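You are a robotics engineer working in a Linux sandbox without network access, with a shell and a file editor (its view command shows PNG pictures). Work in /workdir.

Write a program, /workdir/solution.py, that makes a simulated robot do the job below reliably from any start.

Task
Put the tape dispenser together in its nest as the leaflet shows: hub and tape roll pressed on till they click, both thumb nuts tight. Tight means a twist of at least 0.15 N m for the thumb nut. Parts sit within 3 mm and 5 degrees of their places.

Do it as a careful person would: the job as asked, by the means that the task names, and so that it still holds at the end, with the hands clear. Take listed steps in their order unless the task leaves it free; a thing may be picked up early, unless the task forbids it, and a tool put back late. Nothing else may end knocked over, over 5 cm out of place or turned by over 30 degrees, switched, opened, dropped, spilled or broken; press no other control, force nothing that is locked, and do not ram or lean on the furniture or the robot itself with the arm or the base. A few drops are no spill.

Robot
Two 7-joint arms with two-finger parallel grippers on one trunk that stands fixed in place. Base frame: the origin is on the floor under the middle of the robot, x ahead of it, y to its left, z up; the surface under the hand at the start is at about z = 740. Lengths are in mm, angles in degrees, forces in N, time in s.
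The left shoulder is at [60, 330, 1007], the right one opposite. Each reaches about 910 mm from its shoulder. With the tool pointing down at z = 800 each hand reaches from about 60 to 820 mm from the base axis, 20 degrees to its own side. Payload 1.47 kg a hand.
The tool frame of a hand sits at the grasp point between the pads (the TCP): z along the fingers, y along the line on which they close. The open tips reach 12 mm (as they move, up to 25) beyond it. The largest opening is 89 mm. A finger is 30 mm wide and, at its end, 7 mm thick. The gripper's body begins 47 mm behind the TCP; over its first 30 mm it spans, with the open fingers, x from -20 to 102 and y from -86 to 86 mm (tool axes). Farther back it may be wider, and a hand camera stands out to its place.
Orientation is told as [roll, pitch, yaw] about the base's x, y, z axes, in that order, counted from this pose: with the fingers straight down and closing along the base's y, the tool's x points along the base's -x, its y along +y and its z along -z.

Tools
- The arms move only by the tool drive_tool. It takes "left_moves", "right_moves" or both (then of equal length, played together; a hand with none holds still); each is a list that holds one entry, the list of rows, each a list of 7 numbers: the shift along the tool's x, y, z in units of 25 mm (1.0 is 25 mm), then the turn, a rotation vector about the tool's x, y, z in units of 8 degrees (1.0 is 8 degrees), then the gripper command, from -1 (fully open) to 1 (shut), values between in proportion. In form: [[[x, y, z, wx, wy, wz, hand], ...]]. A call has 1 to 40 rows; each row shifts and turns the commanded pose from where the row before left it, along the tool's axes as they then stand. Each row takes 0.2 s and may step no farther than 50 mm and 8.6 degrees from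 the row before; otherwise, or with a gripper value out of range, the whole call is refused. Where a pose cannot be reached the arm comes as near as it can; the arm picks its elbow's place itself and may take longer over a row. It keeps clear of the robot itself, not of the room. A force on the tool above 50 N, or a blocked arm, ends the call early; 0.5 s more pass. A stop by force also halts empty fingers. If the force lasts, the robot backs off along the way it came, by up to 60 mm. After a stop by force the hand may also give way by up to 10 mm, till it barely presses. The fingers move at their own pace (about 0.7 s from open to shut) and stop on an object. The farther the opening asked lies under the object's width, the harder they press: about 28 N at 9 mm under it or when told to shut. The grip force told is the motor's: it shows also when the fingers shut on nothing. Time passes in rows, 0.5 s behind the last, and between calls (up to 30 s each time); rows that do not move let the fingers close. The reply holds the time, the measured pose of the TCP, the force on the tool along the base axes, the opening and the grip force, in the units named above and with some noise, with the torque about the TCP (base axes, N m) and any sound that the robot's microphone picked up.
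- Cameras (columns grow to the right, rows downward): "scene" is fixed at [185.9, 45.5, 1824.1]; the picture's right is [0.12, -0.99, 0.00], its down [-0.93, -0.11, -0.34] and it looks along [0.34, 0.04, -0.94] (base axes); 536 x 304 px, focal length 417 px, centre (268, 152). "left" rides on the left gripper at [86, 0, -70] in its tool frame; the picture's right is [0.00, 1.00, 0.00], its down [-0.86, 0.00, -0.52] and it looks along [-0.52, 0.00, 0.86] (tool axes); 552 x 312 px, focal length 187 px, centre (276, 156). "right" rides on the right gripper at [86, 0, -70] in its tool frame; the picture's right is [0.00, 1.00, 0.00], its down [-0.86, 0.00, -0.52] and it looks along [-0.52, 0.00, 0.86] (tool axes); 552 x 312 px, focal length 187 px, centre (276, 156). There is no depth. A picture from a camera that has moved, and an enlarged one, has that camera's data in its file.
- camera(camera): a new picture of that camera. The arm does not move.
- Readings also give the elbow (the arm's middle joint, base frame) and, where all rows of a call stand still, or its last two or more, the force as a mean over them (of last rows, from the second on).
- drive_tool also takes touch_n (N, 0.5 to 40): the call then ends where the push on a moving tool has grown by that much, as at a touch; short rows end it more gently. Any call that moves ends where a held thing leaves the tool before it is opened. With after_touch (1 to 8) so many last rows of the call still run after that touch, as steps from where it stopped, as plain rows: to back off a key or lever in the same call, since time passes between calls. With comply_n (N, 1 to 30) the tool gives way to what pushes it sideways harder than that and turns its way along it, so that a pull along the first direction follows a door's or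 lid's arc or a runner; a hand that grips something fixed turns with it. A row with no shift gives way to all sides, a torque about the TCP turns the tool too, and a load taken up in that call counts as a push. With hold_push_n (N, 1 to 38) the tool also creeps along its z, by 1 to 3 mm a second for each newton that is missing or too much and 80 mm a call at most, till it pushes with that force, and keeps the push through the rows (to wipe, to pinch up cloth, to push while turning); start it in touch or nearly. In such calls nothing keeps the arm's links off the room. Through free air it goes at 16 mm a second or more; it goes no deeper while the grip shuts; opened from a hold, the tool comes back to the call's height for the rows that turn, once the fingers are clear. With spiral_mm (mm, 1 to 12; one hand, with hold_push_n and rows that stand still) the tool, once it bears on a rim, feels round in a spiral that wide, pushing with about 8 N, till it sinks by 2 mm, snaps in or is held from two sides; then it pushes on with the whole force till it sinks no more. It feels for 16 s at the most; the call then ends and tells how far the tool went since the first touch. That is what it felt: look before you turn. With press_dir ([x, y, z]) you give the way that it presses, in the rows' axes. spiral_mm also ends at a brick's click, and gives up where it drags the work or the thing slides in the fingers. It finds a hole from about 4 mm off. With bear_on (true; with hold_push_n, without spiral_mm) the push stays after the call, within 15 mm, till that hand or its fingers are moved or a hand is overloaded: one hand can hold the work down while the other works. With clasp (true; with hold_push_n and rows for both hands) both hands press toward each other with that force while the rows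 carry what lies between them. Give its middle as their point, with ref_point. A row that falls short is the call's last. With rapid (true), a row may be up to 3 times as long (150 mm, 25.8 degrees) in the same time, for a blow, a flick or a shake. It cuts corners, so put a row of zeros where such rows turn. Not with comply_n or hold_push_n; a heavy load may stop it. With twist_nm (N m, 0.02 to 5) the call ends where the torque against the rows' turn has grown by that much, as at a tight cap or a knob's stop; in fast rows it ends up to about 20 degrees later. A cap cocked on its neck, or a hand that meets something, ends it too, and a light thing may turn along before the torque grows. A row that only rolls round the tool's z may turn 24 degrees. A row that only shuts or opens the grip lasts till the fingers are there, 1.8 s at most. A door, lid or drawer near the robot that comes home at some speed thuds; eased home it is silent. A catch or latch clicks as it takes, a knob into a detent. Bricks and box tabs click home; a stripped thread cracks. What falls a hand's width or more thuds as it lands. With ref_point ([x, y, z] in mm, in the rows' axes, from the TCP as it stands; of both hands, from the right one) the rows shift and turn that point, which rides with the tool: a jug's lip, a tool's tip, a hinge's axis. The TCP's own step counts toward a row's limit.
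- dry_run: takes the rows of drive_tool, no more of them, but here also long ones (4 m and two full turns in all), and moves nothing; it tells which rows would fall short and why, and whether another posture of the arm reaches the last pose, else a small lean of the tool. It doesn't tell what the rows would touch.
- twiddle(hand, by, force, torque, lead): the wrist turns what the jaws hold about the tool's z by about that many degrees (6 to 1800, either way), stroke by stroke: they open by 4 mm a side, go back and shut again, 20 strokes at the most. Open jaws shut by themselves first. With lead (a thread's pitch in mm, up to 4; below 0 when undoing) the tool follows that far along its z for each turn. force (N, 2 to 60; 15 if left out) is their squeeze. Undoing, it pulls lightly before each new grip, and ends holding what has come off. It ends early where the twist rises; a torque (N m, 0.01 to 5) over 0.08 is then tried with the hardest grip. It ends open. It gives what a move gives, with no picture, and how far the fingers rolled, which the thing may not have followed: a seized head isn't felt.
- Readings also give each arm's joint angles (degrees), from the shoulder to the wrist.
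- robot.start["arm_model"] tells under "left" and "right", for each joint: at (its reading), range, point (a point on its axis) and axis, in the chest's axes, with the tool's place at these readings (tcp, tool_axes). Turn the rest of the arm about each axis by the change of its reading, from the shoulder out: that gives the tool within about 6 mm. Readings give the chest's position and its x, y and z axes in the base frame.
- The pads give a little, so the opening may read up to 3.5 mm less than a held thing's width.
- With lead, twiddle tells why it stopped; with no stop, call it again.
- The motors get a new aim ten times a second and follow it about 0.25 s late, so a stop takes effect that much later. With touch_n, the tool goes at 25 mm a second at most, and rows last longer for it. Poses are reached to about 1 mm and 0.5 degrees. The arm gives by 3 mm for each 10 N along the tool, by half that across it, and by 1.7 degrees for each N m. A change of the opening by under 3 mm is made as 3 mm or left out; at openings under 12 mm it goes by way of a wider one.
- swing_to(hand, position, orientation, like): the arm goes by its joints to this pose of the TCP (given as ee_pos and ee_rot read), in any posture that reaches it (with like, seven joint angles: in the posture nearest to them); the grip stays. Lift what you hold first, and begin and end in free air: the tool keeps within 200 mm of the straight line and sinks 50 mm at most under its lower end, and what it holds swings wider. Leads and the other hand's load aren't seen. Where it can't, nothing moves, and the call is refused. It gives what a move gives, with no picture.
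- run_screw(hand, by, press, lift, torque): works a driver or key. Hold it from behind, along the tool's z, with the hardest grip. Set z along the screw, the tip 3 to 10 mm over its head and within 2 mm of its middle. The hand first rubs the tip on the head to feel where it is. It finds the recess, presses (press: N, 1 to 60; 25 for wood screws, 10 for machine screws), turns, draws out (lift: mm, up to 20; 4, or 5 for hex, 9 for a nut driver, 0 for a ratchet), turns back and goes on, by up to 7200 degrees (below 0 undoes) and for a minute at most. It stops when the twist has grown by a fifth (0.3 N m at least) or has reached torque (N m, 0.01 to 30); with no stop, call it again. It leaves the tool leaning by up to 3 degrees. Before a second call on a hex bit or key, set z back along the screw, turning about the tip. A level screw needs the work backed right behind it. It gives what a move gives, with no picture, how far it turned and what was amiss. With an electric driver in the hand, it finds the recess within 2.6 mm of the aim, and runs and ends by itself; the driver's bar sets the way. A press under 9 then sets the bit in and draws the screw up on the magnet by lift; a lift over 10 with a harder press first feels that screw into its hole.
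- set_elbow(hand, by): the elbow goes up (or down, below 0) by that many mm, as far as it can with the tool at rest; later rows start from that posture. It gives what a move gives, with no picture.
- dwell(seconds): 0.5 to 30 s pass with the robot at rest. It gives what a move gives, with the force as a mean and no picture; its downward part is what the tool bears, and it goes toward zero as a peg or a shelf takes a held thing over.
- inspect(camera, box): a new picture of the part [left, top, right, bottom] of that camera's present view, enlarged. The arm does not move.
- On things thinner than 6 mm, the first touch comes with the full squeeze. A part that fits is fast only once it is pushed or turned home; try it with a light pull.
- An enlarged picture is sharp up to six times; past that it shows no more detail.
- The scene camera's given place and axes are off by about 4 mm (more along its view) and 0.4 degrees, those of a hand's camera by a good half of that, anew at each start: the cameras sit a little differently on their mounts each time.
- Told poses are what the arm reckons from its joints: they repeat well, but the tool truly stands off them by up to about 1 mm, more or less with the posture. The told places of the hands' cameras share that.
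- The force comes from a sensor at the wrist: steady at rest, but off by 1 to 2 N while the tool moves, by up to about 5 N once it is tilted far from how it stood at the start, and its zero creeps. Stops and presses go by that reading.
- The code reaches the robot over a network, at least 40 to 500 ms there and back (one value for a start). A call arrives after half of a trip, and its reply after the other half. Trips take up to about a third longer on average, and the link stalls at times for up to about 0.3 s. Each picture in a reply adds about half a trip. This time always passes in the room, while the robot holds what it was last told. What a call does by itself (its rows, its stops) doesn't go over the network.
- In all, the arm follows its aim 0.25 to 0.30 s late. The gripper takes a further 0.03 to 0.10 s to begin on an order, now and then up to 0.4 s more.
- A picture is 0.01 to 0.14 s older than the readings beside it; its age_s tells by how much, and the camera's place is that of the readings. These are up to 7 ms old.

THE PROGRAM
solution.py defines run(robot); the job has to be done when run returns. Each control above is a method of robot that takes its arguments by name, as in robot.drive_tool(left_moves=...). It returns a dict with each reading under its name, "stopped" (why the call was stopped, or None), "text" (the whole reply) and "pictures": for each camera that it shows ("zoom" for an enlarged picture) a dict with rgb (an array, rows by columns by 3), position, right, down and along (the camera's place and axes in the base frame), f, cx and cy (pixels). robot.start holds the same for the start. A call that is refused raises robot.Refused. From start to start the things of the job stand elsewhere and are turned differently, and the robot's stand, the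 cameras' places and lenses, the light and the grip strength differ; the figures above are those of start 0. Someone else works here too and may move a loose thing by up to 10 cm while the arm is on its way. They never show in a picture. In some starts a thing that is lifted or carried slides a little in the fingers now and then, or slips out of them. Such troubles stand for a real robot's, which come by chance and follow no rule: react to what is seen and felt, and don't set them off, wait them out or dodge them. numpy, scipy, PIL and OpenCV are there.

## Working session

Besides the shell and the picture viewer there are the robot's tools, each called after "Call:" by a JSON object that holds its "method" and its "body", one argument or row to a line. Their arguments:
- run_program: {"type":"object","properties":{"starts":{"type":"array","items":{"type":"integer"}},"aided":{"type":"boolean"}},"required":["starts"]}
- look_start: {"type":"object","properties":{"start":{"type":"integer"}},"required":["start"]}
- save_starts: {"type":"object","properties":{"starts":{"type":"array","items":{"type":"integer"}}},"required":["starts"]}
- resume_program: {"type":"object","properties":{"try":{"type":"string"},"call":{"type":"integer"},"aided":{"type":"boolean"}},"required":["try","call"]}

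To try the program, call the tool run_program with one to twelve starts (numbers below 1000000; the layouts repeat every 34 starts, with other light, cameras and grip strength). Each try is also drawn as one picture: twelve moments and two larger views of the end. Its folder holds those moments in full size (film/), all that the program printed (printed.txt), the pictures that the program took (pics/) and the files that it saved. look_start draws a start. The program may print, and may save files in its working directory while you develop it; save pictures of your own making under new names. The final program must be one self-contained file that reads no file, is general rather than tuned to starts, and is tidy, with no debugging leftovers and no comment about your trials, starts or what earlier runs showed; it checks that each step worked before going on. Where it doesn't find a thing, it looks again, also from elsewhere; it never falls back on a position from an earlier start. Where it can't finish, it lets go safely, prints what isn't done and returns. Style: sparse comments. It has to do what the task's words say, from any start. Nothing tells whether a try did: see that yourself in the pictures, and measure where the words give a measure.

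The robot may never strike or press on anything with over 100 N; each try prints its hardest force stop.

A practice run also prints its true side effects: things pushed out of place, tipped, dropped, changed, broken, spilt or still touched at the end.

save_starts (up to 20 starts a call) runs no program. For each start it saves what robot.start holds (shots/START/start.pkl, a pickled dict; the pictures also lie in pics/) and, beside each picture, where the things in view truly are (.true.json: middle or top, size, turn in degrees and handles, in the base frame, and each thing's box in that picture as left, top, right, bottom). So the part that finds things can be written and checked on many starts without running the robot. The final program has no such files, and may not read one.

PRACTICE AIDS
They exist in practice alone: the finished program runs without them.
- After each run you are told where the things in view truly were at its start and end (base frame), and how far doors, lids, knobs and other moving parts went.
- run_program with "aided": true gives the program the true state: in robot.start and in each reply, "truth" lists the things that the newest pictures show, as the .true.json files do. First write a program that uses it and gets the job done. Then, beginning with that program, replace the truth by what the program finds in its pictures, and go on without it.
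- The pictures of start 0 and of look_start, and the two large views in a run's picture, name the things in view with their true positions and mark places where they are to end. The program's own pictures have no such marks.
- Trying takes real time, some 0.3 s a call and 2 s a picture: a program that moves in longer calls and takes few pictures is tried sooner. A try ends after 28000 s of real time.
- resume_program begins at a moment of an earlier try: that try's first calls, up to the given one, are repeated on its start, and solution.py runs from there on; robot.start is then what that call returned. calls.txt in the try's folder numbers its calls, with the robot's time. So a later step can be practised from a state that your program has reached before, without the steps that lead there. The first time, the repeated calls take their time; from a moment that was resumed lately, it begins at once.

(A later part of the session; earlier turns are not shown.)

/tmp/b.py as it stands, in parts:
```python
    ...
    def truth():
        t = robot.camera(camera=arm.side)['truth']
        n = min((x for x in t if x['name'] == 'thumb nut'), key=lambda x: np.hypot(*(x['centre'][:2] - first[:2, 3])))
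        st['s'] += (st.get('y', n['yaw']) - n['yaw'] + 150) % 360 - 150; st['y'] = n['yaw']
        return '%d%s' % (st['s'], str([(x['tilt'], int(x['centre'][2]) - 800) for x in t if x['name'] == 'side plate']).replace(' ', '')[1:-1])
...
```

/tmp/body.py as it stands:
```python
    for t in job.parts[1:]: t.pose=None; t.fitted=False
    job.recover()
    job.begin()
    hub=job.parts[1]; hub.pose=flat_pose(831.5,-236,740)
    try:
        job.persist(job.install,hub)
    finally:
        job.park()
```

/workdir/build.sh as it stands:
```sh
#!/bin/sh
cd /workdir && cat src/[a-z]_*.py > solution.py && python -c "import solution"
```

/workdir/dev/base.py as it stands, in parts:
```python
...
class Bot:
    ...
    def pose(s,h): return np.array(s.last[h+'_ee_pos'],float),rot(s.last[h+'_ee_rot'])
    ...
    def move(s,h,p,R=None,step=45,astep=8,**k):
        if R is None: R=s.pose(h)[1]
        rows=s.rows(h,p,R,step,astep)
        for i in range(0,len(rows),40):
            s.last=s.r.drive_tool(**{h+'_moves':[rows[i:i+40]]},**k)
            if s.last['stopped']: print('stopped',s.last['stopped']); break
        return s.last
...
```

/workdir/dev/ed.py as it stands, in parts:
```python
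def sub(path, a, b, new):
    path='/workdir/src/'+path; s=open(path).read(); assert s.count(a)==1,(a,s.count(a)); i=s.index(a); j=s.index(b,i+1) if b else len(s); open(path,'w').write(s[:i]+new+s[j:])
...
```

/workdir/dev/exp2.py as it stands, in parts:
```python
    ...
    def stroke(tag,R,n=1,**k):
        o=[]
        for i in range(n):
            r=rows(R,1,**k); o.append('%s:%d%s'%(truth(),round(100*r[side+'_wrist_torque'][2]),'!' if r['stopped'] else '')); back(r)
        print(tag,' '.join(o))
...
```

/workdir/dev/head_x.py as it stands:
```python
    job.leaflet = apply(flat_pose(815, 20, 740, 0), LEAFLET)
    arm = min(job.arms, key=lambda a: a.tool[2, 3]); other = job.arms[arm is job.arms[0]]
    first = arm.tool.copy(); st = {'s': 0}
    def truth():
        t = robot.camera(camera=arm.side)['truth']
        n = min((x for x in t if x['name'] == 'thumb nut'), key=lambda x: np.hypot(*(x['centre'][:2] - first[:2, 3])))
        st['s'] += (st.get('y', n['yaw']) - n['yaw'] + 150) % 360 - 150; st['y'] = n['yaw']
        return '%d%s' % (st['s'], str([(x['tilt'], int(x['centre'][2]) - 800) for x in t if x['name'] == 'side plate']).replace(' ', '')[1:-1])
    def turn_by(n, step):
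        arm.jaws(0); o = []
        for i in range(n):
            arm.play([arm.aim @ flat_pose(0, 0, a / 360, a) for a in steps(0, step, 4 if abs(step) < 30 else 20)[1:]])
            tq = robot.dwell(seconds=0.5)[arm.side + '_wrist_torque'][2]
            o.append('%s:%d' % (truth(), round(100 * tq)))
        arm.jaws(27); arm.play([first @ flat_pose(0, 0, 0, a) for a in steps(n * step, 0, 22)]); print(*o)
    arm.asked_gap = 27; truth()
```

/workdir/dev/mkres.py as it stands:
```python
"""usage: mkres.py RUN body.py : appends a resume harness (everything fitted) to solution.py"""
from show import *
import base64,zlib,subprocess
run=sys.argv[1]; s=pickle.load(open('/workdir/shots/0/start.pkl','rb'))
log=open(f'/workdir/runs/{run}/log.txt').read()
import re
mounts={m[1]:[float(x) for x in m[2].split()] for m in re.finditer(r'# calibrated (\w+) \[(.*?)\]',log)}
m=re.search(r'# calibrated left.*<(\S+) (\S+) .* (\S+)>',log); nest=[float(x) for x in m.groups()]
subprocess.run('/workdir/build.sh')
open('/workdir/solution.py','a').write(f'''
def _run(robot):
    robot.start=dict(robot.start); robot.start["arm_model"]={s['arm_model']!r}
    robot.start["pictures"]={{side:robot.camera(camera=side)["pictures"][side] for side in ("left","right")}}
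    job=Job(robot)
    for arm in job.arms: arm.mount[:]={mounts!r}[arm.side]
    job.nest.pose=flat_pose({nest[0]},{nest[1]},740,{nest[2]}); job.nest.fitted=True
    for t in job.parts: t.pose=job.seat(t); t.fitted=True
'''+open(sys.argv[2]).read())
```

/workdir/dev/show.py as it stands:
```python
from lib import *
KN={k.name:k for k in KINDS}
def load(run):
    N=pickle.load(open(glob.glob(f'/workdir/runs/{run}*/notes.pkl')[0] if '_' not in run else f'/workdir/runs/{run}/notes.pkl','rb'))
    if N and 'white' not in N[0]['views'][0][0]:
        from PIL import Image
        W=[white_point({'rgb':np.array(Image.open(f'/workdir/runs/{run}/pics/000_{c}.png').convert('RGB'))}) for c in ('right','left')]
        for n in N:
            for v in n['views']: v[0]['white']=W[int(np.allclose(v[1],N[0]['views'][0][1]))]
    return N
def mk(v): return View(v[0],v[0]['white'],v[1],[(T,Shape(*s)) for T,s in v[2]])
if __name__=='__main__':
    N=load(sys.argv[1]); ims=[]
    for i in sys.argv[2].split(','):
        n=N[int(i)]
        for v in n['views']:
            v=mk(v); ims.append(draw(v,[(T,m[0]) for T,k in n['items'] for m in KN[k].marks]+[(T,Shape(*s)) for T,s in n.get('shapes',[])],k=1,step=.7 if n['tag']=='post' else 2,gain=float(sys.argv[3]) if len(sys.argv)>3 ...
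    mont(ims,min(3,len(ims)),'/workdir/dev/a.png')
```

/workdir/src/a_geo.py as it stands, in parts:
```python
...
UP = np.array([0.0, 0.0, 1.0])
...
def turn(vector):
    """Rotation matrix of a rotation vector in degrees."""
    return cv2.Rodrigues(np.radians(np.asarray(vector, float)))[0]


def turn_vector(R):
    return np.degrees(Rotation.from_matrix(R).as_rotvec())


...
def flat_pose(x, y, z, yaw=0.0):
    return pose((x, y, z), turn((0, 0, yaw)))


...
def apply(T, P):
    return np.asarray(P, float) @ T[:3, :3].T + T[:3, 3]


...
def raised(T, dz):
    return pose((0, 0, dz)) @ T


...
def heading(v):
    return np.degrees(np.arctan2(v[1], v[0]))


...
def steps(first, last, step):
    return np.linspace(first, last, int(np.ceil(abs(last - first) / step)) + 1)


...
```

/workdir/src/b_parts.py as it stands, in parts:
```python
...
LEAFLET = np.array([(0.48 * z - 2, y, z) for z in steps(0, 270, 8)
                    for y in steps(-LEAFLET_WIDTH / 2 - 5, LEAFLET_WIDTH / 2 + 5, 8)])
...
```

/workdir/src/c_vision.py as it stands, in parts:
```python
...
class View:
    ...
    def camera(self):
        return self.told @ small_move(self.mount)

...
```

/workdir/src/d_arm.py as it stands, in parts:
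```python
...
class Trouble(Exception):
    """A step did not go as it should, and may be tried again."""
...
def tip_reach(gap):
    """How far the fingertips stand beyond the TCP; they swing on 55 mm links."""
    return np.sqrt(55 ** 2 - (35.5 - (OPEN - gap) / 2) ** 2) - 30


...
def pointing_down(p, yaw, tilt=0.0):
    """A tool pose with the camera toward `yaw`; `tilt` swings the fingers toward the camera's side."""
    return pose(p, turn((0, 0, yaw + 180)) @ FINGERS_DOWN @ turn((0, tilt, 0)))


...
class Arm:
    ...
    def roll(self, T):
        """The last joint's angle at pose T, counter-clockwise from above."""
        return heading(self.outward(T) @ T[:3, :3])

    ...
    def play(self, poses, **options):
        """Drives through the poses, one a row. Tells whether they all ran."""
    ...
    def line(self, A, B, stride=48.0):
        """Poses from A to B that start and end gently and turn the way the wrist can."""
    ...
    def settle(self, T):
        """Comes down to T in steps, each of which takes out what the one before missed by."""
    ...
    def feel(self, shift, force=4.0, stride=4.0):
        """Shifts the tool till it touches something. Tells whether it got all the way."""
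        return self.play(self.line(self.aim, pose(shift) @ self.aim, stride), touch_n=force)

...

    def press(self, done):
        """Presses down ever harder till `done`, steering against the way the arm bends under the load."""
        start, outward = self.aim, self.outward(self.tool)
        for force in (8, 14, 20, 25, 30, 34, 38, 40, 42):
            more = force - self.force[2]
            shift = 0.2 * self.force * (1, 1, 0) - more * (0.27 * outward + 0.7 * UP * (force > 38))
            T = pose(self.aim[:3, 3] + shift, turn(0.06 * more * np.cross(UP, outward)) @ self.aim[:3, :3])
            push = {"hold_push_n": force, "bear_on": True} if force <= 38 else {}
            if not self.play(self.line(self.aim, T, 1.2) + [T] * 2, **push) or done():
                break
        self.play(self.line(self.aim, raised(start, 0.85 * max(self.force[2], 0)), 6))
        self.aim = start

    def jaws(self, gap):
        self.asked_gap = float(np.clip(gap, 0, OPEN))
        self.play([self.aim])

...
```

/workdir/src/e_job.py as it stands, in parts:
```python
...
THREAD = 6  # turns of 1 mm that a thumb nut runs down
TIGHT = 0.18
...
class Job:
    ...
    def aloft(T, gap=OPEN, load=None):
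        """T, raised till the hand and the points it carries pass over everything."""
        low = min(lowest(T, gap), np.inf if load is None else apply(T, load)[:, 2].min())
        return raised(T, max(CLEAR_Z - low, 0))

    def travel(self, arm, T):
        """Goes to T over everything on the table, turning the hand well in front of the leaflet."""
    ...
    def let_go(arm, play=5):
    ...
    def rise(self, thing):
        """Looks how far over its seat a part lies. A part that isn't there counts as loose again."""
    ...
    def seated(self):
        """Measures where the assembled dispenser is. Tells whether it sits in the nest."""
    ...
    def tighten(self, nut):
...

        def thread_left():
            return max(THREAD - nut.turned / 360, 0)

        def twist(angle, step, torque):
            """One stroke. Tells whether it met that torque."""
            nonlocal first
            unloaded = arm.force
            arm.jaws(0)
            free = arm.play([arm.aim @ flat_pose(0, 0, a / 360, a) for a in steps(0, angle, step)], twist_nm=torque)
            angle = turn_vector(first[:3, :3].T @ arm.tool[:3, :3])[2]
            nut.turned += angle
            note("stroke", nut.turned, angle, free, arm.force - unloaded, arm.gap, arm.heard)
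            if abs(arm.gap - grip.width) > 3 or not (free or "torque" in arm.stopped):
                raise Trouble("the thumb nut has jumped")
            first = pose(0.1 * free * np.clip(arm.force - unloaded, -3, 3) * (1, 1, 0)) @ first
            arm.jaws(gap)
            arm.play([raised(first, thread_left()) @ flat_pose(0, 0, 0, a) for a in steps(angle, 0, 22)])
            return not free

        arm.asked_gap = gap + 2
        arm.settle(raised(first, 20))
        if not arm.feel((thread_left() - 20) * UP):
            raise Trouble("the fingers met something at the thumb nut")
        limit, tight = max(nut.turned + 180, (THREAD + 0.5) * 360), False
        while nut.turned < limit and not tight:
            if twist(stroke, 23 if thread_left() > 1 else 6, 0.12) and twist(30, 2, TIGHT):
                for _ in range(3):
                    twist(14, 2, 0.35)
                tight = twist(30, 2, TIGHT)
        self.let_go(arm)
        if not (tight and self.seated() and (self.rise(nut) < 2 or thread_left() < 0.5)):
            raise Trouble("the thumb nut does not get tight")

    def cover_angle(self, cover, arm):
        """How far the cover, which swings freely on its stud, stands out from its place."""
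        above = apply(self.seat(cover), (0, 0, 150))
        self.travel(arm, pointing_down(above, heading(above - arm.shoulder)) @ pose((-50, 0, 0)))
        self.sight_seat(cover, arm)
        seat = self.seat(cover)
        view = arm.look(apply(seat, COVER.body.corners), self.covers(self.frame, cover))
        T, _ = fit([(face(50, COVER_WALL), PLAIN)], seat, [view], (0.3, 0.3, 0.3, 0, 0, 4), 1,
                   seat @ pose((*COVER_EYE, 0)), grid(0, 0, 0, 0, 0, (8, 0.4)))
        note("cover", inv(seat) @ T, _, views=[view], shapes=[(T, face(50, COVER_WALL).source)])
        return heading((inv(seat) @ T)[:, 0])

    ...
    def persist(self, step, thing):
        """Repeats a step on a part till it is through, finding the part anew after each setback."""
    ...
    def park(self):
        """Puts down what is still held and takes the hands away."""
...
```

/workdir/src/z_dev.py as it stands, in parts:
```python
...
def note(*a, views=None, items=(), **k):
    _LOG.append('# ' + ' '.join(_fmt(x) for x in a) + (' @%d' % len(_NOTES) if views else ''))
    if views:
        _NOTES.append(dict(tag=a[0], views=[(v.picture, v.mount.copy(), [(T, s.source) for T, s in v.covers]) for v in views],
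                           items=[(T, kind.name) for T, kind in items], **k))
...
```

```bash
cd /workdir && grep -E "hold_push" runs/067_start180/log.txt | cut -c1-175 | sed 's/drive_tool right_moves//'; grep -n -B1 -A12 "twist_nm" runs/067_start180/log.txt | sed -n 61,76p | cut -c1-135; grep -E "twist_nm" runs/042_start180/log.txt | awk '{print $7}' | tr '\n' ' '
```

```text
28 =6 hold_push_n=12 bear_on=True -> t=838.5 [632.8,59.8,836.5] [-0.6,0.1,172.1] [-2.9,-1.0,12.2] [0.14,0.11,0.04] 27.9 [38.5,54.3,-8.3,57.6,7.6,68.1,38.
30 =17 hold_push_n=12 twist_nm=0.80 -> t=842.9 [633.2,58.7,837.6] [-0.8,0.0,148.0] [-2.5,-1.7,12.0] [0.04,-0.04,0.09] 22.9 [40.6,54.1,-12.2,58.2,11.0,67.
50 =6 hold_push_n=12 bear_on=True -> t=871.5 [632.8,60.5,836.5] [-0.7,-0.1,172.3] [-4.0,-1.7,11.3] [0.08,0.11,0.05] 27.9 [37.3,54.4,-6.0,57.1,5.9,68.3,39
52 =17 hold_push_n=12 twist_nm=0.80 -> t=875.9 [633.4,59.3,837.7] [-0.6,0.4,148.2] [-3.3,-2.3,11.5] [0.02,0.08,0.12] 23.1 [39.7,54.2,-10.3,57.7,8.9,68.0,
72 =6 hold_push_n=16 bear_on=True -> t=904.9 [632.7,60.6,836.4] [-0.8,-0.1,172.4] [-4.2,-1.3,15.0] [0.11,0.17,0.07] 28.4 [36.4,54.5,-4.4,56.9,4.5,68.3,39
74 =17 hold_push_n=16 twist_nm=0.80 -> t=909.5 [634.0,60.0,837.6] [-0.5,0.0,148.4] [-3.2,-1.5,16.0] [0.08,0.03,0.14] 23.1 [38.6,54.7,-8.6,56.8,7.7,68.6,6
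94 =6 hold_push_n=16 bear_on=True -> t=938.5 [632.9,61.5,836.5] [-1.0,0.1,172.2] [-4.8,-1.1,15.6] [0.14,0.16,0.07] 28.8 [35.9,54.1,-3.3,57.6,3.6,67.6,40.
96 =17 hold_push_n=16 twist_nm=0.80 -> t=943.1 [633.4,60.7,837.8] [-0.7,0.2,148.1] [-4.3,-2.1,15.6] [-0.03,0.01,0.11] 22.9 [38.3,54.3,-7.6,57.3,6.8,68.1,
116 =6 hold_push_n=16 bear_on=True -> t=972.2 [633.0,61.0,836.0] [-1.0,0.2,172.3] [-4.7,-1.1,15.4] [0.08,0.14,0.06] 29.3 [35.5,54.0,-2.5,57.8,2.8,67.4,40
118 =17 hold_push_n=16 twist_nm=0.80 -> t=977.0 [633.8,60.2,837.5] [-0.6,0.3,148.7] [-4.0,-2.4,16.6] [0.0,0.06,0.19] 22.4 [37.8,54.3,-6.8,57.3,6.0,68.0,6
138 =6 hold_push_n=16 bear_on=True -> t=1006.1 [633.0,60.7,836.1] [-1.1,0.2,172.0] [-3.8,-1.2,15.2] [0.14,0.16,0.06] 28.8 [35.1,53.8,-1.9,58.2,2.4,67.2,4
140 =17 hold_push_n=16 twist_nm=0.80 -> t=1010.7 [633.9,60.0,837.6] [-0.8,0.4,148.3] [-3.0,-2.1,14.9] [-0.05,0.02,0.16] 23.1 [37.6,54.0,-6.3,57.9,5.5,67.
160 =6 hold_push_n=16 bear_on=True -> t=1038.9 [632.8,61.2,835.9] [-0.7,0.3,172.2] [-4.7,-0.9,15.1] [0.1,0.16,0.02] 29.3 [35.0,54.1,-1.5,57.6,1.7,67.6,41
162 =17 hold_push_n=16 twist_nm=0.80 -> t=1043.5 [633.9,60.1,837.4] [-0.5,0.3,148.7] [-4.3,-2.5,15.6] [-0.02,0.12,0.18] 22.9 [37.2,54.4,-5.7,57.0,4.9,68.
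182 =6 hold_push_n=16 bear_on=True -> t=1072.5 [632.5,61.5,835.7] [-1.0,-0.1,172.1] [-5.2,-0.4,15.2] [0.1,0.15,0.03] 29.3 [34.5,54.2,-0.9,57.4,1.7,67.8,4
184 =17 hold_push_n=16 twist_nm=0.80 -> t=1077.6 [633.8,61.1,837.5] [-0.7,0.1,148.9] [-4.4,-1.1,16.2] [-0.07,0.01,0.42] 23.1 [37.0,54.5,-5.2,56.9,4.7,68.
286-117 camera camera=right -> t=None  | 
287:118 drive_tool right_moves=17 hold_push_n=16 twist_nm=0.80 -> t=977.0 [633.8,60.2,837.5] [-0.6,0.3,148.7] [-4.0,-2.4,16.6] [0.0,0.0
288-  truth guide sleeve (547.0, 71.0, 786.0) tilt 3 yaw 115.0
289-  truth palm cover (628.0, 16.0, 784.0) tilt 1 yaw -92.0
290-  truth thumb nut (634.0, 60.0, 819.0) tilt 3 yaw 75.0
291-119 camera camera=right -> t=None  | 
292-  truth thumb nut (634.0, 60.0, 819.0) tilt 2 yaw 75.0
293-120 drive_tool right_moves=1 -> t=979.0 [633.1,59.9,837.3] [-0.9,0.3,148.6] [-0.4,0.6,-0.6] [-0.1,-0.06,0.0] 28.4 [37.9,53.6,-6.8,5
294-  truth thumb nut (631.0, 58.0, 819.0) tilt 1 yaw 75.0
295-  truth thumb nut (558.0, 93.0, 819.0) tilt 0 yaw -131.0
296-121 drive_tool right_moves=3 -> t=980.3 [633.1,59.9,837.7] [-0.9,0.3,148.6] [-0.4,0.4,-0.6] [-0.08,-0.05,0.01] 28.4 [37.9,53.5,-6.8
297-122 drive_tool right_moves=4 -> t=981.7 [631.8,58.3,833.1] [-0.6,0.0,148.1] [1.3,1.4,5.7] [-0.08,-0.01,0.02] 28.8 [37.8,53.7,-6.8,5
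298-123 drive_tool right_moves=4 -> t=983.2 [630.0,57.4,835.3] [-0.3,0.4,148.5] [0.2,1.2,-1.2] [-0.09,-0.08,0.0] 28.4 [38.1,53.1,-7.0,5
299-  truth dispenser frame (593.0, 41.0, 789.0) tilt 0 yaw -90.0
--
327-  truth side plate (595.0, 82.0, 816.0) tilt 1 yaw -91.0
[557.5,93.2,847.7] [557.3,93.1,847.2] [556.8,93.4,846.8] [557.0,93.3,846.5] [557.0,93.9,846.8] [556.8,94.0,846.1] [557.2,93.5,845.7] [557.6,93.3,845.0] [556.9,93.4,845.3] [557.2,93.4,844.8] [557.3,93.6,844.1] [557.3,93.3,844.1] [557.7,93.3,844.1] [557.7,93.2,843.4] [557.9,93.4,842.9] [557.6,93.4,842.4] [557.4,93.8,842.6] [557.0,94.0,842.1] [557.1,93.5,842.5] [557.2,93.3,841.4] [557.3,93.8,841.4] [557.5,93.1,841.0] [557.6,93.2,841.1] [557.4,93.6,841.0] [557.3,93.9,840.4] [557.5,93.6,839.8] [557.4,93.9,840.0] [557.3,93.8,839.2] [556.8,93.9,838.9] [557.6,93.0,838.9] [557.1,93.8,838.3] [557.7,93.8,838.7] [557.9,93.3,838.7] [557.3,93.9,839.4] [556.7,93.7,838.4] [558.3,94.0,841.7] [558.0,93.8,841.2] [558.0,93.8,841.5] [557.8,93.5,841.1] [557.6,93.3,841.5] [631.6,58.0,847.3] [631.6,58.1,846.7] [631.3,58.2,846.4] [631.3,58.3,845.5] [631.6,57.8,844.5] [631.6,57.2,843.6] [631.7,57.5,843.0] [631.4,58.1,842.6] [631.8,57.7,841.6] [631.6,57.8,841.5] [631.3,57.9,840.3] [631.2,57.9,839.1] [631.4,57.4,839.0] [631.6,57.9,838.6] [630.9,58.5,838.4] [631.0,57.1,840.9] [631.7,56.9,841.0] [631.2,56.7,841.3] [631.2,56.9,841.3] [631.0,57.9,841.4] 
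```

```bash
cd /workdir && cp -r src /tmp/src_042 && cat dev/ed.py && cat > /tmp/e.py <<'EOF'
from ed import *
sub(D, '    def press(self, done):', '    def jaws(self, gap):', '''    def steer(self, more, give, **push):
        """Pushes down by `more` newtons, at `give` mm for each, steering against the way the arm bends."""
        outward = self.outward(self.tool)
        shift = 0.2 * self.force * (1, 1, 0) - more * (0.27 * outward + give * UP)
        T = pose(self.aim[:3, 3] + shift, turn(0.06 * more * np.cross(UP, outward)) @ self.aim[:3, :3])
        return self.play(self.line(self.aim, T, 1.2) + [T] * 2, **push)

    def bear(self, force):
        """Brings the fingertips down on what lies close under them, with a light force."""
        force += self.force[2]
        if not self.feel(-8 * UP, 3, 1.5):
            for _ in range(2):
                self.steer(force - self.force[2], 0.55)

    def press(self, done):
        """Presses down ever harder till `done`."""
        start = self.aim
        for force in (8, 14, 20, 25, 30, 34, 38, 40, 42):
            push = {"hold_push_n": force, "bear_on": True} if force <= 38 else {}
            if not self.steer(force - self.force[2], 0 if push else 0.7, **push) or done():
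                break
        self.play(self.line(self.aim, raised(start, 0.85 * max(self.force[2], 0)), 6))
        self.aim = start

''')
sub(E, '        def thread_left():', '    def cover_angle(', '''        def thread_left():
            return max(THREAD - nut.turned / 360, 0)

        def twist(angle, step, torque, push=0):
            """One stroke. Tells whether it met that torque."""
            nonlocal first
            unloaded = arm.force
            if push:
                arm.bear(push)
                note("bear", arm.tool[:3, 3] - first[:3, 3], arm.force - unloaded)
            arm.jaws(0)
            free = arm.play([arm.aim @ flat_pose(0, 0, a / 360, a) for a in steps(0, angle, step)], twist_nm=torque)
            angle = turn_vector(first[:3, :3].T @ arm.tool[:3, :3])[2]
            nut.turned += angle
            note("stroke", nut.turned, angle, free, arm.force - unloaded, arm.gap, arm.heard)
            if abs(arm.gap - grip.width) > 3 or not (free or "torque" in arm.stopped):
                raise Trouble("the thumb nut has jumped")
            if free and not push:
                first = pose(0.1 * np.clip(arm.force - unloaded, -3, 3) * (1, 1, 0)) @ first
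            arm.jaws(gap)
            arm.play([raised(first, thread_left()) @ flat_pose(0, 0, 0, a) for a in steps(angle, 0, 22)])
            arm.aim = raised(arm.aim, 0.5 * (arm.tool - arm.aim)[2, 3])
            return not free

        arm.asked_gap = gap + 2
        arm.settle(raised(first, 20))
        if not arm.feel((thread_left() - 20) * UP):
            raise Trouble("the fingers met something at the thumb nut")
        limit, stiff = max(nut.turned + 180, (THREAD + 0.5) * 360), False
        while nut.turned < limit and not stiff:
            stiff = twist(stroke, 23 if thread_left() > 1 else 6, 0.12) and twist(30, 2, TIGHT)
        if stiff and nut is self.parts[-1]:
            # This nut draws the plate askew and jams on it, unless a fingertip holds the plate level.
            first = min((pointing_down(first[:3, 3], heading(nut.pose[:, 0]) + yaw) for yaw in (82, -98)),
                        key=lambda T: abs(arm.roll(T)))
            arm.move(first)
            stalls = []
            while len(stalls) < 20 and stalls[-3:] != [True] * 3:
                stalls.append(twist(24, 2, 0.3, 9))
        for _ in range(2 * stiff):
            twist(40, 2, 0.5)
        tight = stiff and twist(30, 2, TIGHT)
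        self.let_go(arm)
        if not (tight and self.seated() and (self.rise(nut) < 2 or thread_left() < 0.5)):
            raise Trouble("the thumb nut does not get tight")

''')
EOF
cd dev && PYTHONPATH=. python /tmp/e.py; cd ..; grep -n "^# plan thumb\|^# seated\|^# stroke 1[89]\|TROUBLE" runs/062_start17[4689]/log.txt | cut -c6-150
```

```text
def sub(path, a, b, new):
    path='/workdir/src/'+path; s=open(path).read(); assert s.count(a)==1,(a,s.count(a)); i=s.index(a); j=s.index(b,i+1) if b else len(s); open(path,'w').write(s[:i]+new+s[j:])
def rep(path,a,b):
    path='/workdir/src/'+path; s=open(path).read(); assert s.count(a)==1,(a,s.count(a)); open(path,'w').write(s.replace(a,b))
A,B,C,D,E,Z='a_geo.py','b_parts.py','c_vision.py','d_arm.py','e_job.py','z_dev.py'
062_start174/log.txt:364:# TROUBLE the right arm was stopped: stopped in row 4 (right hand): the held thing left the tool; the commanded pose is 
062_start174/log.txt:401:# TROUBLE the fingers missed the rubber roller 
062_start174/log.txt:523:# TROUBLE the left arm was stopped: stopped in row 10 (left hand): the held thing left the tool; the commanded pose is n
062_start174/log.txt:729:# plan thumb nut  2.67 right 0 0.00 41 <557.0 93.3 819.5|-0.0 -0.0 -0.1>
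062_start174/log.txt:1013:# stroke 1837.03 40.60 False [-0.70 0.10 0.00] 22.60 
062_start174/log.txt:1024:# stroke 1866.73 29.70 True [-0.10 -0.10 0.30] 22.20 
062_start174/log.txt:1031:# stroke 1926.53 59.80 True [-0.10 0.20 0.40] 22.20 
062_start174/log.txt:1037:# stroke 1986.33 59.80 True [0.00 0.00 -0.40] 22.20 
062_start174/log.txt:1122:# seated <-0.0 -0.4 0.2|0.0 -0.0 -0.0> <-0.0 0.2 0.4|-0.3 -0.3 -0.1> 0.78 [0.91 0.89 0.89] @63
062_start174/log.txt:1125:# plan thumb nut  2.54 right 0 0.00 41 <631.5 58.0 819.5|0.0 -0.0 60.2>
062_start174/log.txt:1267:# stroke 1867.79 143.65 True [-0.20 -0.30 2.40] 22.60 
062_start174/log.txt:1350:# seated <0.0 -0.1 0.4|0.0 -0.0 -0.1> <0.6 -0.1 0.5|-0.1 -0.2 0.3> 0.86 [0.86 0.89 0.85] @70
062_start176/log.txt:523:# plan thumb nut  2.67 right 0 0.00 41 <557.5 93.5 819.5|-0.0 -0.0 -0.1>
062_start176/log.txt:606:# stroke 189.92 63.34 True [0.10 -0.20 -0.20] 22.80 
062_start176/log.txt:786:# stroke 1833.06 63.24 True [0.10 0.40 1.90] 22.80 
062_start176/log.txt:797:# stroke 1896.20 63.14 True [-0.60 -0.40 -0.10] 22.80 
062_start176/log.txt:804:# stroke 1959.54 63.34 True [-0.10 0.10 0.10] 22.80 
062_start176/log.txt:920:# seated <0.0 0.5 -0.0|0.0 0.0 -0.0> <-0.2 0.3 0.9|-0.0 -0.2 0.0> 1.04 [0.94 0.92 0.93] @46
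062_start176/log.txt:923:# plan thumb nut  2.54 right 0 0.00 41 <631.3 58.9 819.5|-0.0 -0.0 60.1>
062_start176/log.txt:1088:# stroke 1844.18 120.12 False [-1.90 0.40 -0.10] 22.40 
062_start176/log.txt:1097:# stroke 1874.10 29.92 True [-0.20 0.20 0.10] 22.80 
062_start176/log.txt:1175:# seated <-0.2 0.5 0.0|0.0 0.0 0.0> <0.5 -0.5 0.7|0.0 -0.0 -0.3> 0.84 [0.89 0.92 0.89] @53
062_start178/log.txt:536:# plan thumb nut  2.58 right 0 0.00 41 <631.7 -41.2 819.5|0.0 -0.0 -15.4>
062_start178/log.txt:703:# stroke 1873.26 143.84 True [0.60 -0.10 -0.40] 22.80 
062_start178/log.txt:807:# seated <0.4 -0.1 0.2|-0.0 -0.0 0.0> <-0.4 -0.1 1.3|-0.6 1.2 -0.3> 3.61 [0.91 0.93 0.91] @46
062_start178/log.txt:808:# TROUBLE the thumb nut does not get tight 
062_start178/log.txt:815:# seated <0.4 -0.1 0.3|0.0 -0.0 -0.0> <-0.4 -0.1 1.3|-0.5 1.2 -0.2> 3.56 [0.91 0.93 0.91] @47
062_start178/log.txt:909:# seated <0.5 0.0 0.2|-0.0 0.0 0.0> <-1.0 0.6 1.0|-0.1 1.0 0.9> 2.77 [0.91 0.92 0.90] @48
062_start178/log.txt:992:# seated <0.4 0.2 0.2|0.0 -0.0 0.0> <-0.5 -0.1 1.2|-0.5 1.4 -0.0> 3.62 [0.91 0.92 0.90] @50
062_start178/log.txt:993:# TROUBLE the thumb nut does not get tight 
062_start178/log.txt:1000:# seated <0.4 -0.0 0.2|0.0 0.0 -0.0> <-0.6 -0.1 1.1|-0.6 1.4 -0.0> 3.65 [0.91 0.92 0.90] @51
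062_start178/log.txt:1081:# seated <0.3 0.2 0.2|0.0 -0.0 0.0> <-1.8 -0.4 1.4|-0.7 1.5 -0.0> 4.08 [0.91 0.92 0.91] @52
062_start178/log.txt:1178:# seated <0.4 -0.0 0.2|0.0 0.0 0.0> <-1.6 -0.1 1.1|-0.5 1.4 0.8> 3.59 [0.91 0.92 0.90] @53
062_start178/log.txt:1258:# seated <0.2 -0.3 0.1|0.0 0.0 -0.0> <-1.7 0.1 1.5|-0.5 1.6 -0.2> 4.29 [0.91 0.92 0.90] @54
062_start178/log.txt:1345:# seated <0.3 -0.2 0.4|0.0 0.0 -0.0> <-1.6 -0.4 1.3|-0.7 1.3 -0.3> 3.80 [0.91 0.93 0.91] @55
062_start178/log.txt:1423:# seated <0.3 -0.2 0.1|0.0 0.0 -0.0> <-1.3 0.0 1.2|-0.5 1.3 0.3> 3.52 [0.91 0.93 0.91] @56
062_start178/log.txt:1504:# seated <0.4 -0.4 0.2|0.0 0.0 -0.0> <-1.5 0.3 1.3|-0.3 1.2 0.6> 3.49 [0.91 0.93 0.91] @57
062_start178/log.txt:1577:# seated <0.3 -0.1 0.3|0.0 -0.0 0.0> <-1.4 0.0 1.3|-0.5 1.1 0.5> 3.43 [0.91 0.94 0.91] @58
062_start178/log.txt:1645:# seated <0.3 -0.0 0.2|-0.0 -0.0 0.0> <-1.2 0.1 1.1|-0.3 0.9 0.1> 2.78 [0.91 0.94 0.90] @59
062_start178/log.txt:1715:# seated <0.3 0.0 0.3|-0.0 0.0 0.0> <-0.6 -0.4 1.2|-0.8 1.4 -0.3> 3.86 [0.91 0.93 0.91] @61
062_start178/log.txt:1716:# TROUBLE the thumb nut does not get tight 
062_start178/log.txt:1723:# seated <0.3 0.1 0.1|0.0 -0.0 0.0> <-0.5 0.0 1.5|-0.2 1.4 -0.3> 3.89 [0.91 0.92 0.90] @62
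062_start178/log.txt:1803:# seated <0.3 -0.3 0.2|0.0 0.0 -0.0> <-1.6 -0.4 1.4|-0.7 1.2 -0.2> 3.80 [0.91 0.93 0.91] @63
062_start178/log.txt:1868:# seated <0.4 -0.0 0.2|0.0 0.0 0.0> <-1.4 -0.3 1.3|-0.8 1.3 0.7> 3.89 [0.91 0.93 0.90] @64
062_start178/log.txt:1933:# seated <0.4 -0.2 0.4|-0.0 0.0 -0.0> <-0.4 -0.5 1.2|-0.6 1.4 0.5> 3.71 [0.91 0.92 0.91] @65
062_start178/log.txt:2001:# seated <0.4 -0.1 0.1|0.0 0.0 0.0> <-1.4 0.3 1.2|-0.3 1.2 0.9> 3.25 [0.91 0.93 0.91] @66
062_start178/log.txt:2054:# seated <0.3 -0.2 0.2|-0.0 0.0 -0.0> <-1.6 -0.4 1.4|-0.8 1.3 -0.1> 3.93 [0.91 0.93 0.91] @67
062_start178/log.txt:2110:# seated <0.4 -0.2 0.1|0.0 0.0 -0.0> <-1.8 -0.5 1.4|-0.7 1.3 -0.3> 3.90 [0.91 0.94 0.91] @68
062_start178/log.txt:2170:# seated <0.3 -0.2 0.2|0.0 0.0 -0.0> <-1.4 0.3 1.3|-0.3 1.2 0.8> 3.38 [0.91 0.93 0.91] @69
062_start178/log.txt:2237:# seated <0.4 -0.1 0.4|-0.0 0.0 0.0> <-0.3 -0.5 1.0|-0.3 1.1 0.1> 2.98 [0.91 0.93 0.90] @70
062_start178/log.txt:2311:# seated <0.3 0.0 0.1|-0.0 -0.0 0.0> <-1.1 0.4 1.3|0.0 0.9 0.5> 2.84 [0.91 0.94 0.90] @71
062_start178/log.txt:2369:# seated <0.4 -0.1 0.2|-0.0 0.0 0.0> <-1.4 -0.2 1.1|-0.3 0.9 -0.5> 2.71 [0.91 0.94 0.90] @72
062_start178/log.txt:2433:# seated <0.3 -0.2 0.4|0.0 0.0 -0.0> <-0.7 -0.1 1.3|-0.7 1.5 -0.4> 4.00 [0.91 0.93 0.91] @74
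062_start178/log.txt:2434:# TROUBLE the thumb nut does not get tight 
062_start179/log.txt:369:# TROUBLE the fingers missed the rubber roller 
062_start179/log.txt:618:# plan thumb nut  12.41 left 0 10.00 41 <557.8 193.0 819.5|0.0 -0.0 -14.9>
062_start179/log.txt:693:# stroke 198.06 65.89 True [0.10 0.40 0.30] 22.80 
062_start179/log.txt:858:# stroke 1850.13 65.99 True [0.60 -0.10 0.20] 22.80 
062_start179/log.txt:865:# stroke 1915.92 65.79 True [0.60 -0.20 0.20] 22.80 
062_start179/log.txt:871:# stroke 1981.91 65.99 True [-0.20 0.30 0.40] 22.80 
062_start179/log.txt:959:# seated <-0.0 0.0 0.2|0.0 -0.0 0.0> <-0.4 0.3 0.4|-0.3 -0.2 0.3> 0.90 [0.92 0.92 0.94] @52
062_start179/log.txt:962:# plan thumb nut  4.15 left 0 0.00 41 <631.6 158.4 819.5|0.0 -0.0 -15.0>
062_start179/log.txt:1118:# stroke 1872.79 144.05 True [-0.10 -0.20 -0.20] 22.50 
062_start179/log.txt:1209:# seated <0.3 -0.0 0.1|-0.0 0.0 0.0> <0.5 -0.2 0.4|-0.5 0.0 0.4> 0.92 [0.90 0.90 0.89] @59
```

```bash
cd /workdir && cat > dev/body_b.py <<'EOF'
    job.leaflet = apply(flat_pose(job.nest.pose[0, 3] + 215, job.nest.pose[1, 3], 740, 0), LEAFLET)
    play = Arm.play; st = {'nut': job.parts[-1]}
    def seen(arm):
        t = robot.camera(camera=arm.side).get('truth') or []
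        n = min((x for x in t if x['name'] == 'thumb nut'), key=lambda x: np.hypot(*(x['centre'][:2] - arm.tool[:2, 3])))
        return n, ''.join(str(x['tilt']) for x in t if x['name'] in ('side plate', 'dispenser frame'))
    def play2(self, poses, **k):
        if 'twist_nm' in k and 'y' not in st:
            st.update(y=seen(self)[0]['yaw'], s=0)
        r = play(self, poses, **k)
        if 'twist_nm' in k and st['nut'].turned > 1950:
            tq = [l for l in _LOG if 'twist_nm' in l][-1].split('] [')[3].split(']')[0].split(',')[2]
            n, pl = seen(self)
            guess = st['s'] or st['nut'].turned
            st['s'] = guess + (st['y'] - n['yaw'] - guess + 90) % 360 - 90
            print('%d:%s%s(%d,%d)' % (st['s'], pl, '' if r else '!', round(100 * float(tq)), round(self.force[2])), end=' ')
        return r
    Arm.play = play2
    job.persist(job.install, job.parts[-1])
    job.persist(job.install, job.cover)
    job.park()
EOF
for r in 042_start180 062_start174 062_start176 062_start179; do grep -B3 "^# confirm" runs/$r/log.txt | grep -A3 -E "^[0-9]+ " | grep -E "^[0-9]+ inspect|confirm" | tail -4 | cut -c1-60; done; cd dev; python mkres.py 042_start180 body_b.py
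```

```text
# confirm <-0.4 0.2 6.8|-0.0 -0.0 0.0> 0.82 @48
593 inspect camera=right box=[56 0 552 280] -> t=None  | 
594 inspect camera=right box=[309 88 401 140] -> t=None  | 
# confirm <-0.0 -0.2 1.3|-0.0 -0.0 0.0> 0.82 @50
# confirm <-0.6 -0.1 6.7|-0.0 -0.0 0.0> 0.78 @69
787 inspect camera=right box=[52 0 552 282] -> t=None  | 
788 inspect camera=right box=[311 91 403 143] -> t=None  | 
# confirm <0.2 -0.1 0.8|-0.0 -0.0 0.0> 0.75 @71
# confirm <-0.4 0.4 6.9|-0.0 0.0 -0.0> 0.79 @52
651 inspect camera=right box=[60 0 552 278] -> t=None  | 
652 inspect camera=right box=[309 87 401 139] -> t=None  | 
# confirm <-0.0 0.1 2.1|0.0 -0.0 -0.0> 0.85 @54
# confirm <0.3 0.0 6.4|0.0 0.0 0.0> 0.83 @58
677 inspect camera=left box=[129 0 528 226] -> t=None  | 
678 inspect camera=left box=[288 11 390 69] -> t=None  | 
# confirm <0.3 -0.5 1.4|0.0 0.0 -0.0> 0.82 @60
```

```bash
cd /workdir && for r in 042_start180 062_start174 062_start176 062_start179; do awk '/^[0-9]+ /{n=$1} /^# confirm/{print n}' runs/$r/log.txt | tail -2 | head -1; done
```

```text
499
686
546
576
```

Call:
{"method": "resume_program", "body": {
  "try": "042_start180",
  "call": 499,
  "aided": true
}}

```text
start 180: the program ran to its end; ended at 1082 s after 234 calls; force stops 0; side effects: none; picture: runs/069_start180/film.png
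truly, at the start (base frame, mm): dispenser frame middle [416.0, 262.0, 776.0], turned -143.0 degrees; guide sleeve middle [556.0, 239.0, 765.0], turned 126.0 degrees; rubber roller middle [731.0, 214.0, 765.0], turned -168.0 degrees; palm cover middle [726.0, 89.0, 765.0], turned 161.0 degrees; side plate middle [364.0, -199.0, 746.0], turned 56.0 degrees; roll hub middle [495.0, -119.0, 759.0], turned 26.0 degrees; spare tape roll middle [584.0, -340.0, 764.0], turned 0.0 degrees; thumb nut middle [748.0, -318.0, 746.0], turned 178.0 degrees; thumb nut middle [598.0, -257.0, 746.0], turned -106.0 degrees
truly, at the end (base frame, mm): dispenser frame middle [593.0, 41.0, 788.0], turned -89.0 degrees; guide sleeve middle [545.0, 69.0, 783.0], turned 116.0 degrees; rubber roller middle [556.0, 93.0, 783.0], turned 103.0 degrees; palm cover middle [629.0, 16.0, 783.0], turned -88.0 degrees; side plate middle [593.0, 81.0, 815.0], turned -89.0 degrees; roll hub middle [591.0, 15.0, 777.0], turned 41.0 degrees; spare tape roll middle [591.0, 15.0, 784.0], turned 31.0 degrees; thumb nut middle [631.0, 59.0, 819.0], turned 87.0 degrees; thumb nut middle [556.0, 93.0, 818.0], turned -130.0 degrees
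2148:03!(-3,0) 2167:03!(-1,-1) 2191:02(6,7) 2213:02(8,6) 2237:02(11,6) 2259:02(8,6) 2283:02(9,8) 2306:02(11,8) 2309:02!(-3,0) 2310:02!(-4,0) 2309:02!(-1,0) 2312:05(23,-1) 2313:05(18,0) 2311:05!(-7,0)
```

```bash
cd /workdir && grep -E "^# (bear|TROUBLE|cover|nudge|seated)" runs/069*/log.txt | cut -c1-150; grep -E "twist_nm" runs/069*/log.txt | awk '{print $7}' | tr '\n' ' '
```

```text
# bear [-0.50 -0.21 -3.62] [0.60 0.50 6.70]
# bear [-0.60 -0.91 -3.72] [1.40 0.50 6.90]
# bear [-0.60 -0.41 -3.72] [0.90 1.00 6.80]
# bear [-0.70 -0.71 -4.02] [2.50 0.80 7.30]
# bear [-0.90 0.19 -3.92] [0.80 0.80 7.50]
# bear [-1.00 -0.71 -4.02] [0.60 0.70 7.70]
# bear [-0.80 -1.31 -4.02] [1.60 0.70 7.60]
# bear [-0.30 -0.81 -4.22] [2.20 0.90 7.70]
# bear [-0.80 -0.11 -4.12] [1.20 1.00 6.60]
# seated <-0.5 0.2 0.2|0.0 0.0 0.1> <0.4 0.3 0.4|-0.1 0.0 0.6> 1.00 [0.89 0.92 0.88] @0
# cover <-0.2 -2.6 0.0|0.0 0.0 -3.2> [0.95] @3
# nudge down <-3.1 -4.3 -0.4|-0.1 -0.3 0.1> [-0.50 0.50 -0.70]
# nudge <0.8 -1.6 0.1|0.3 0.0 0.2> [-5.90 0.10 1.30]
# cover <-0.2 -2.0 -0.1|0.0 0.0 -2.5> [0.95] @5
# nudge down <-2.9 -4.1 0.9|-0.3 -0.3 -0.1> [-0.60 0.60 -0.50]
# nudge <1.7 -1.8 0.9|0.4 0.1 0.1> [-6.10 -0.40 1.70]
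# cover <-0.1 -1.2 -0.1|0.0 0.0 -1.5> [0.95] @7
# nudge down <-2.7 -4.1 1.5|-0.2 -0.2 -0.1> [-0.40 0.10 -0.50]
# nudge <1.6 -2.4 1.5|0.3 0.1 0.1> [-5.90 0.00 1.60]
# cover <-0.1 -1.0 -0.1|0.0 0.0 -1.3> [0.94] @9
# nudge down <-2.5 -4.3 0.2|0.0 -0.3 -0.2> [-0.50 0.40 -0.70]
# nudge <2.3 -1.9 0.3|0.3 -0.2 -0.0> [-5.70 -0.60 0.80]
# cover <0.2 0.2 0.0|0.0 0.0 0.3> [0.92] @11
# TROUBLE the palm cover stands askew 
# cover <0.1 0.1 -0.0|0.0 0.0 0.2> [0.93] @13
[631.3,57.2,847.1] [630.7,57.9,846.5] [631.1,57.7,846.0] [631.1,58.3,845.3] [631.0,58.5,844.3] [631.1,58.0,844.6] [631.1,58.0,843.6] [631.0,58.3,843.2] [631.2,58.1,843.2] [630.8,58.0,842.9] [631.3,57.7,841.7] [631.4,57.9,841.9] [631.1,57.6,842.0] [631.4,57.3,841.1] [630.7,58.2,841.4] [631.6,56.6,841.2] [631.0,58.1,837.8] [630.4,57.9,838.0] [630.9,57.9,837.9] [630.4,58.1,837.9] [630.6,58.4,837.9] [631.1,58.0,837.7] [630.2,57.6,837.5] [630.4,57.5,837.8] [629.8,58.0,837.6] [631.6,57.2,841.0] [631.8,57.2,841.7] [630.7,58.4,841.8] 
```

```bash
cd /workdir && sed -i 's/while nut.turned < limit and not stiff:/while nut.turned < 1990:/; s/if stiff and nut is self.parts\[-1\]:/if stiff := True:/; s/twist(24, 2, 0.3, 9)/twist(24, 2, 0.3, 7)/' solution.py
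```

```text
(no output)
```

Call:
{"method": "resume_program", "body": {
  "try": "042_start180",
  "call": 499,
  "aided": true
}}

```text
start 180: the program ran to its end; ended at 1152 s after 274 calls; force stops 0; side effects: none; picture: runs/070_start180/film.png
truly, at the start (base frame, mm): dispenser frame middle [416.0, 262.0, 776.0], turned -143.0 degrees; guide sleeve middle [556.0, 239.0, 765.0], turned 126.0 degrees; rubber roller middle [731.0, 214.0, 765.0], turned -168.0 degrees; palm cover middle [726.0, 89.0, 765.0], turned 161.0 degrees; side plate middle [364.0, -199.0, 746.0], turned 56.0 degrees; roll hub middle [495.0, -119.0, 759.0], turned 26.0 degrees; spare tape roll middle [584.0, -340.0, 764.0], turned 0.0 degrees; thumb nut middle [748.0, -318.0, 746.0], turned 178.0 degrees; thumb nut middle [598.0, -257.0, 746.0], turned -106.0 degrees
truly, at the end (base frame, mm): dispenser frame middle [593.0, 41.0, 788.0], turned -89.0 degrees; guide sleeve middle [544.0, 69.0, 783.0], turned 116.0 degrees; rubber roller middle [556.0, 93.0, 783.0], turned 102.0 degrees; palm cover middle [629.0, 15.0, 783.0], turned -89.0 degrees; side plate middle [593.0, 81.0, 815.0], turned -89.0 degrees; roll hub middle [591.0, 15.0, 777.0], turned 41.0 degrees; spare tape roll middle [591.0, 15.0, 784.0], turned 31.0 degrees; thumb nut middle [631.0, 59.0, 819.0], turned 18.0 degrees; thumb nut middle [556.0, 92.0, 818.0], turned -130.0 degrees
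2040:01(5,5) 2063:01(10,5) 2087:01(8,5) 2110:01(9,5) 2134:02(8,5) 2157:02(9,5) 2180:02(7,4) 2204:02(6,5) 2228:02(5,5) 2251:02(13,5) 2275:02(11,4) 2297:02(10,5) 2320:02(14,6) 2333:02!(-6,0) 2356:02(12,6) 2377:02(12,5) 2381:02!(-3,0) 2381:02!(-5,0) 2381:02!(-6,0) 2382:05(18,-1) 2382:05(22,-1) 2381:05!(-9,-1)
```

```bash
cd /workdir && grep -A2 "^# stroke" runs/070*/log.txt | tail -2 | cut -c1-100;  grep -A2 "^# stroke" runs/069*/log.txt | tail -1 | cut -c1-100; cat dev/head_x.py - > /tmp/b.py <<'EOF'
    def fine(n, step, push):
        if push: arm.bear(push)
        arm.jaws(0); o = []
        for i in range(n):
            r = robot.drive_tool(**{arm.side + '_moves': [[[0, 0, 0, 0, 0, step / 8, 1]]]}); arm.aim = arm.aim @ flat_pose(0, 0, 0, step)
            o.append('%s:%d' % (truth().split('(')[0], round(100 * r[arm.side + '_wrist_torque'][2])))
        arm.jaws(27); arm.play([first @ flat_pose(0, 0, 0, a) for a in steps(n * step, 0, 22)]); print(*o)
    first = first @ flat_pose(0, 0, 0, 20); arm.move(first)
    fine(16, -1, 8); fine(16, -1, 8)
    first = first @ flat_pose(0, 0, 0, -20); arm.move(first)
    fine(12, 2, 8); fine(12, 2, 8); fine(12, 2, 8)
EOF
cd dev && python mkres.py 042_start180 /tmp/b.py
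```

```text
232 drive_tool right_moves=1 -> t=1089.8 [631.9,56.7,841.7] [-0.1,0.0,171.9] [-0.4,0.4,-0.6] [-0.06,
233 drive_tool right_moves=2 -> t=1090.9 [631.9,56.8,841.6] [-0.1,0.0,171.9] [-0.3,0.5,-0.7] [-0.07,
  truth guide sleeve (545.0, 69.0, 783.0) tilt 0 yaw 115.0
```

Call:
{"method": "resume_program", "body": {
  "try": "070_start180",
  "call": 732,
  "aided": true
}}

```text
start 180: the program ran to its end; ended at 1212 s after 171 calls; force stops 0; side effects: none; picture: runs/071_start180/film.png
truly, at the start (base frame, mm): dispenser frame middle [416.0, 262.0, 776.0], turned -143.0 degrees; guide sleeve middle [556.0, 239.0, 765.0], turned 126.0 degrees; rubber roller middle [731.0, 214.0, 765.0], turned -168.0 degrees; palm cover middle [726.0, 89.0, 765.0], turned 161.0 degrees; side plate middle [364.0, -199.0, 746.0], turned 56.0 degrees; roll hub middle [495.0, -119.0, 759.0], turned 26.0 degrees; spare tape roll middle [584.0, -340.0, 764.0], turned 0.0 degrees; thumb nut middle [748.0, -318.0, 746.0], turned 178.0 degrees; thumb nut middle [598.0, -257.0, 746.0], turned -106.0 degrees
truly, at the end (base frame, mm): dispenser frame middle [593.0, 41.0, 788.0], turned -91.0 degrees; guide sleeve middle [545.0, 70.0, 783.0], turned 115.0 degrees; rubber roller middle [558.0, 94.0, 783.0], turned 101.0 degrees; palm cover middle [625.0, 14.0, 783.0], turned -94.0 degrees; side plate middle [594.0, 81.0, 815.0], turned -91.0 degrees; roll hub middle [590.0, 15.0, 777.0], turned 39.0 degrees; spare tape roll middle [590.0, 15.0, 784.0], turned 29.0 degrees; thumb nut middle [631.0, 57.0, 819.0], turned 16.0 degrees; thumb nut middle [558.0, 93.0, 818.0], turned -130.0 degrees; plate rest middle [710.0, -130.0, 747.0], turned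 -90.0 degrees; dispenser leaflet middle [906.0, 19.0, 873.0], turned -90.0 degrees
-1:-9 -2:-6 -3:-10 -4:-11 -5:-12 -6:-9 -7:-9 -8:-7 -9:-12 -10:-9 -11:-9 -12:-11 -13:-8 -14:-7 -15:-10 -16:-8
-19:-7 -20:-13 -21:-10 -22:-10 -23:-13 -24:-12 -25:-15 -26:-11 -27:-12 -28:-9 -29:-13 -29:-10 -31:-12 -32:-11 -33:-10 -34:-14
-31:11 -29:11 -27:12 -25:12 -23:13 -21:14 -19:18 -17:17 -15:16 -13:17 -11:17 -9:16
-9:16 -8:16 -7:19 -6:16 -5:17 -4:18 -3:20 -1:22 0:21 1:30 1:37 1:44
1:29 1:26 1:30 1:30 1:28 1:25 1:29 1:28 1:25 1:33 1:37 1:42
```

```bash
cd /workdir && awk '/^[0-9]+ /{n=$1} /^# confirm/{print n+271, $0}' runs/048_start180/log.txt; sed -n '1,/Arm.play = play2/p' dev/body_b.py > dev/head_t.py; cat >> dev/head_t.py <<'EOF'
    def spin(arm, nut, n, by, up, yaw):
        T = pointing_down(apply(nut.pose, (4 + up + tip_reach(27)) * UP), yaw)
        job.travel(arm, job.aloft(T)); arm.asked_gap = 29; arm.settle(raised(T, 16)); arm.feel(-16 * UP)
        for i in range(n):
            arm.jaws(0); arm.play([T @ flat_pose(0, 0, 0, a) for a in steps(0, by, 12)])
            arm.jaws(27); arm.play([T @ flat_pose(0, 0, 0, a) for a in steps(by, 0, 22)])
            n, pl = seen(arm); print(n['yaw'], n['centre'][2], pl, end=' | ')
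        job.let_go(arm); print()
    A, B = job.parts[-2:]
EOF
cat dev/head_t.py - > /tmp/b.py <<'EOF'
    spin(job.arms[1], B, 4, -120, 0, -60)
    st['nut'] = A; job.persist(job.install, A)
EOF
cd dev && python mkres.py 042_start180 /tmp/b.py
```

```text
299 # confirm <-0.5 -0.0 7.1|-0.0 -0.0 0.0> 0.82 @4
449 # confirm <-0.7 0.3 1.0|-0.0 -0.0 0.0> 0.81 @6
475 # confirm <-0.5 0.1 6.5|0.0 -0.0 -0.0> 0.85 @11
725 # confirm <-1.2 0.6 1.3|-0.0 0.0 -0.0> 0.80 @13
```

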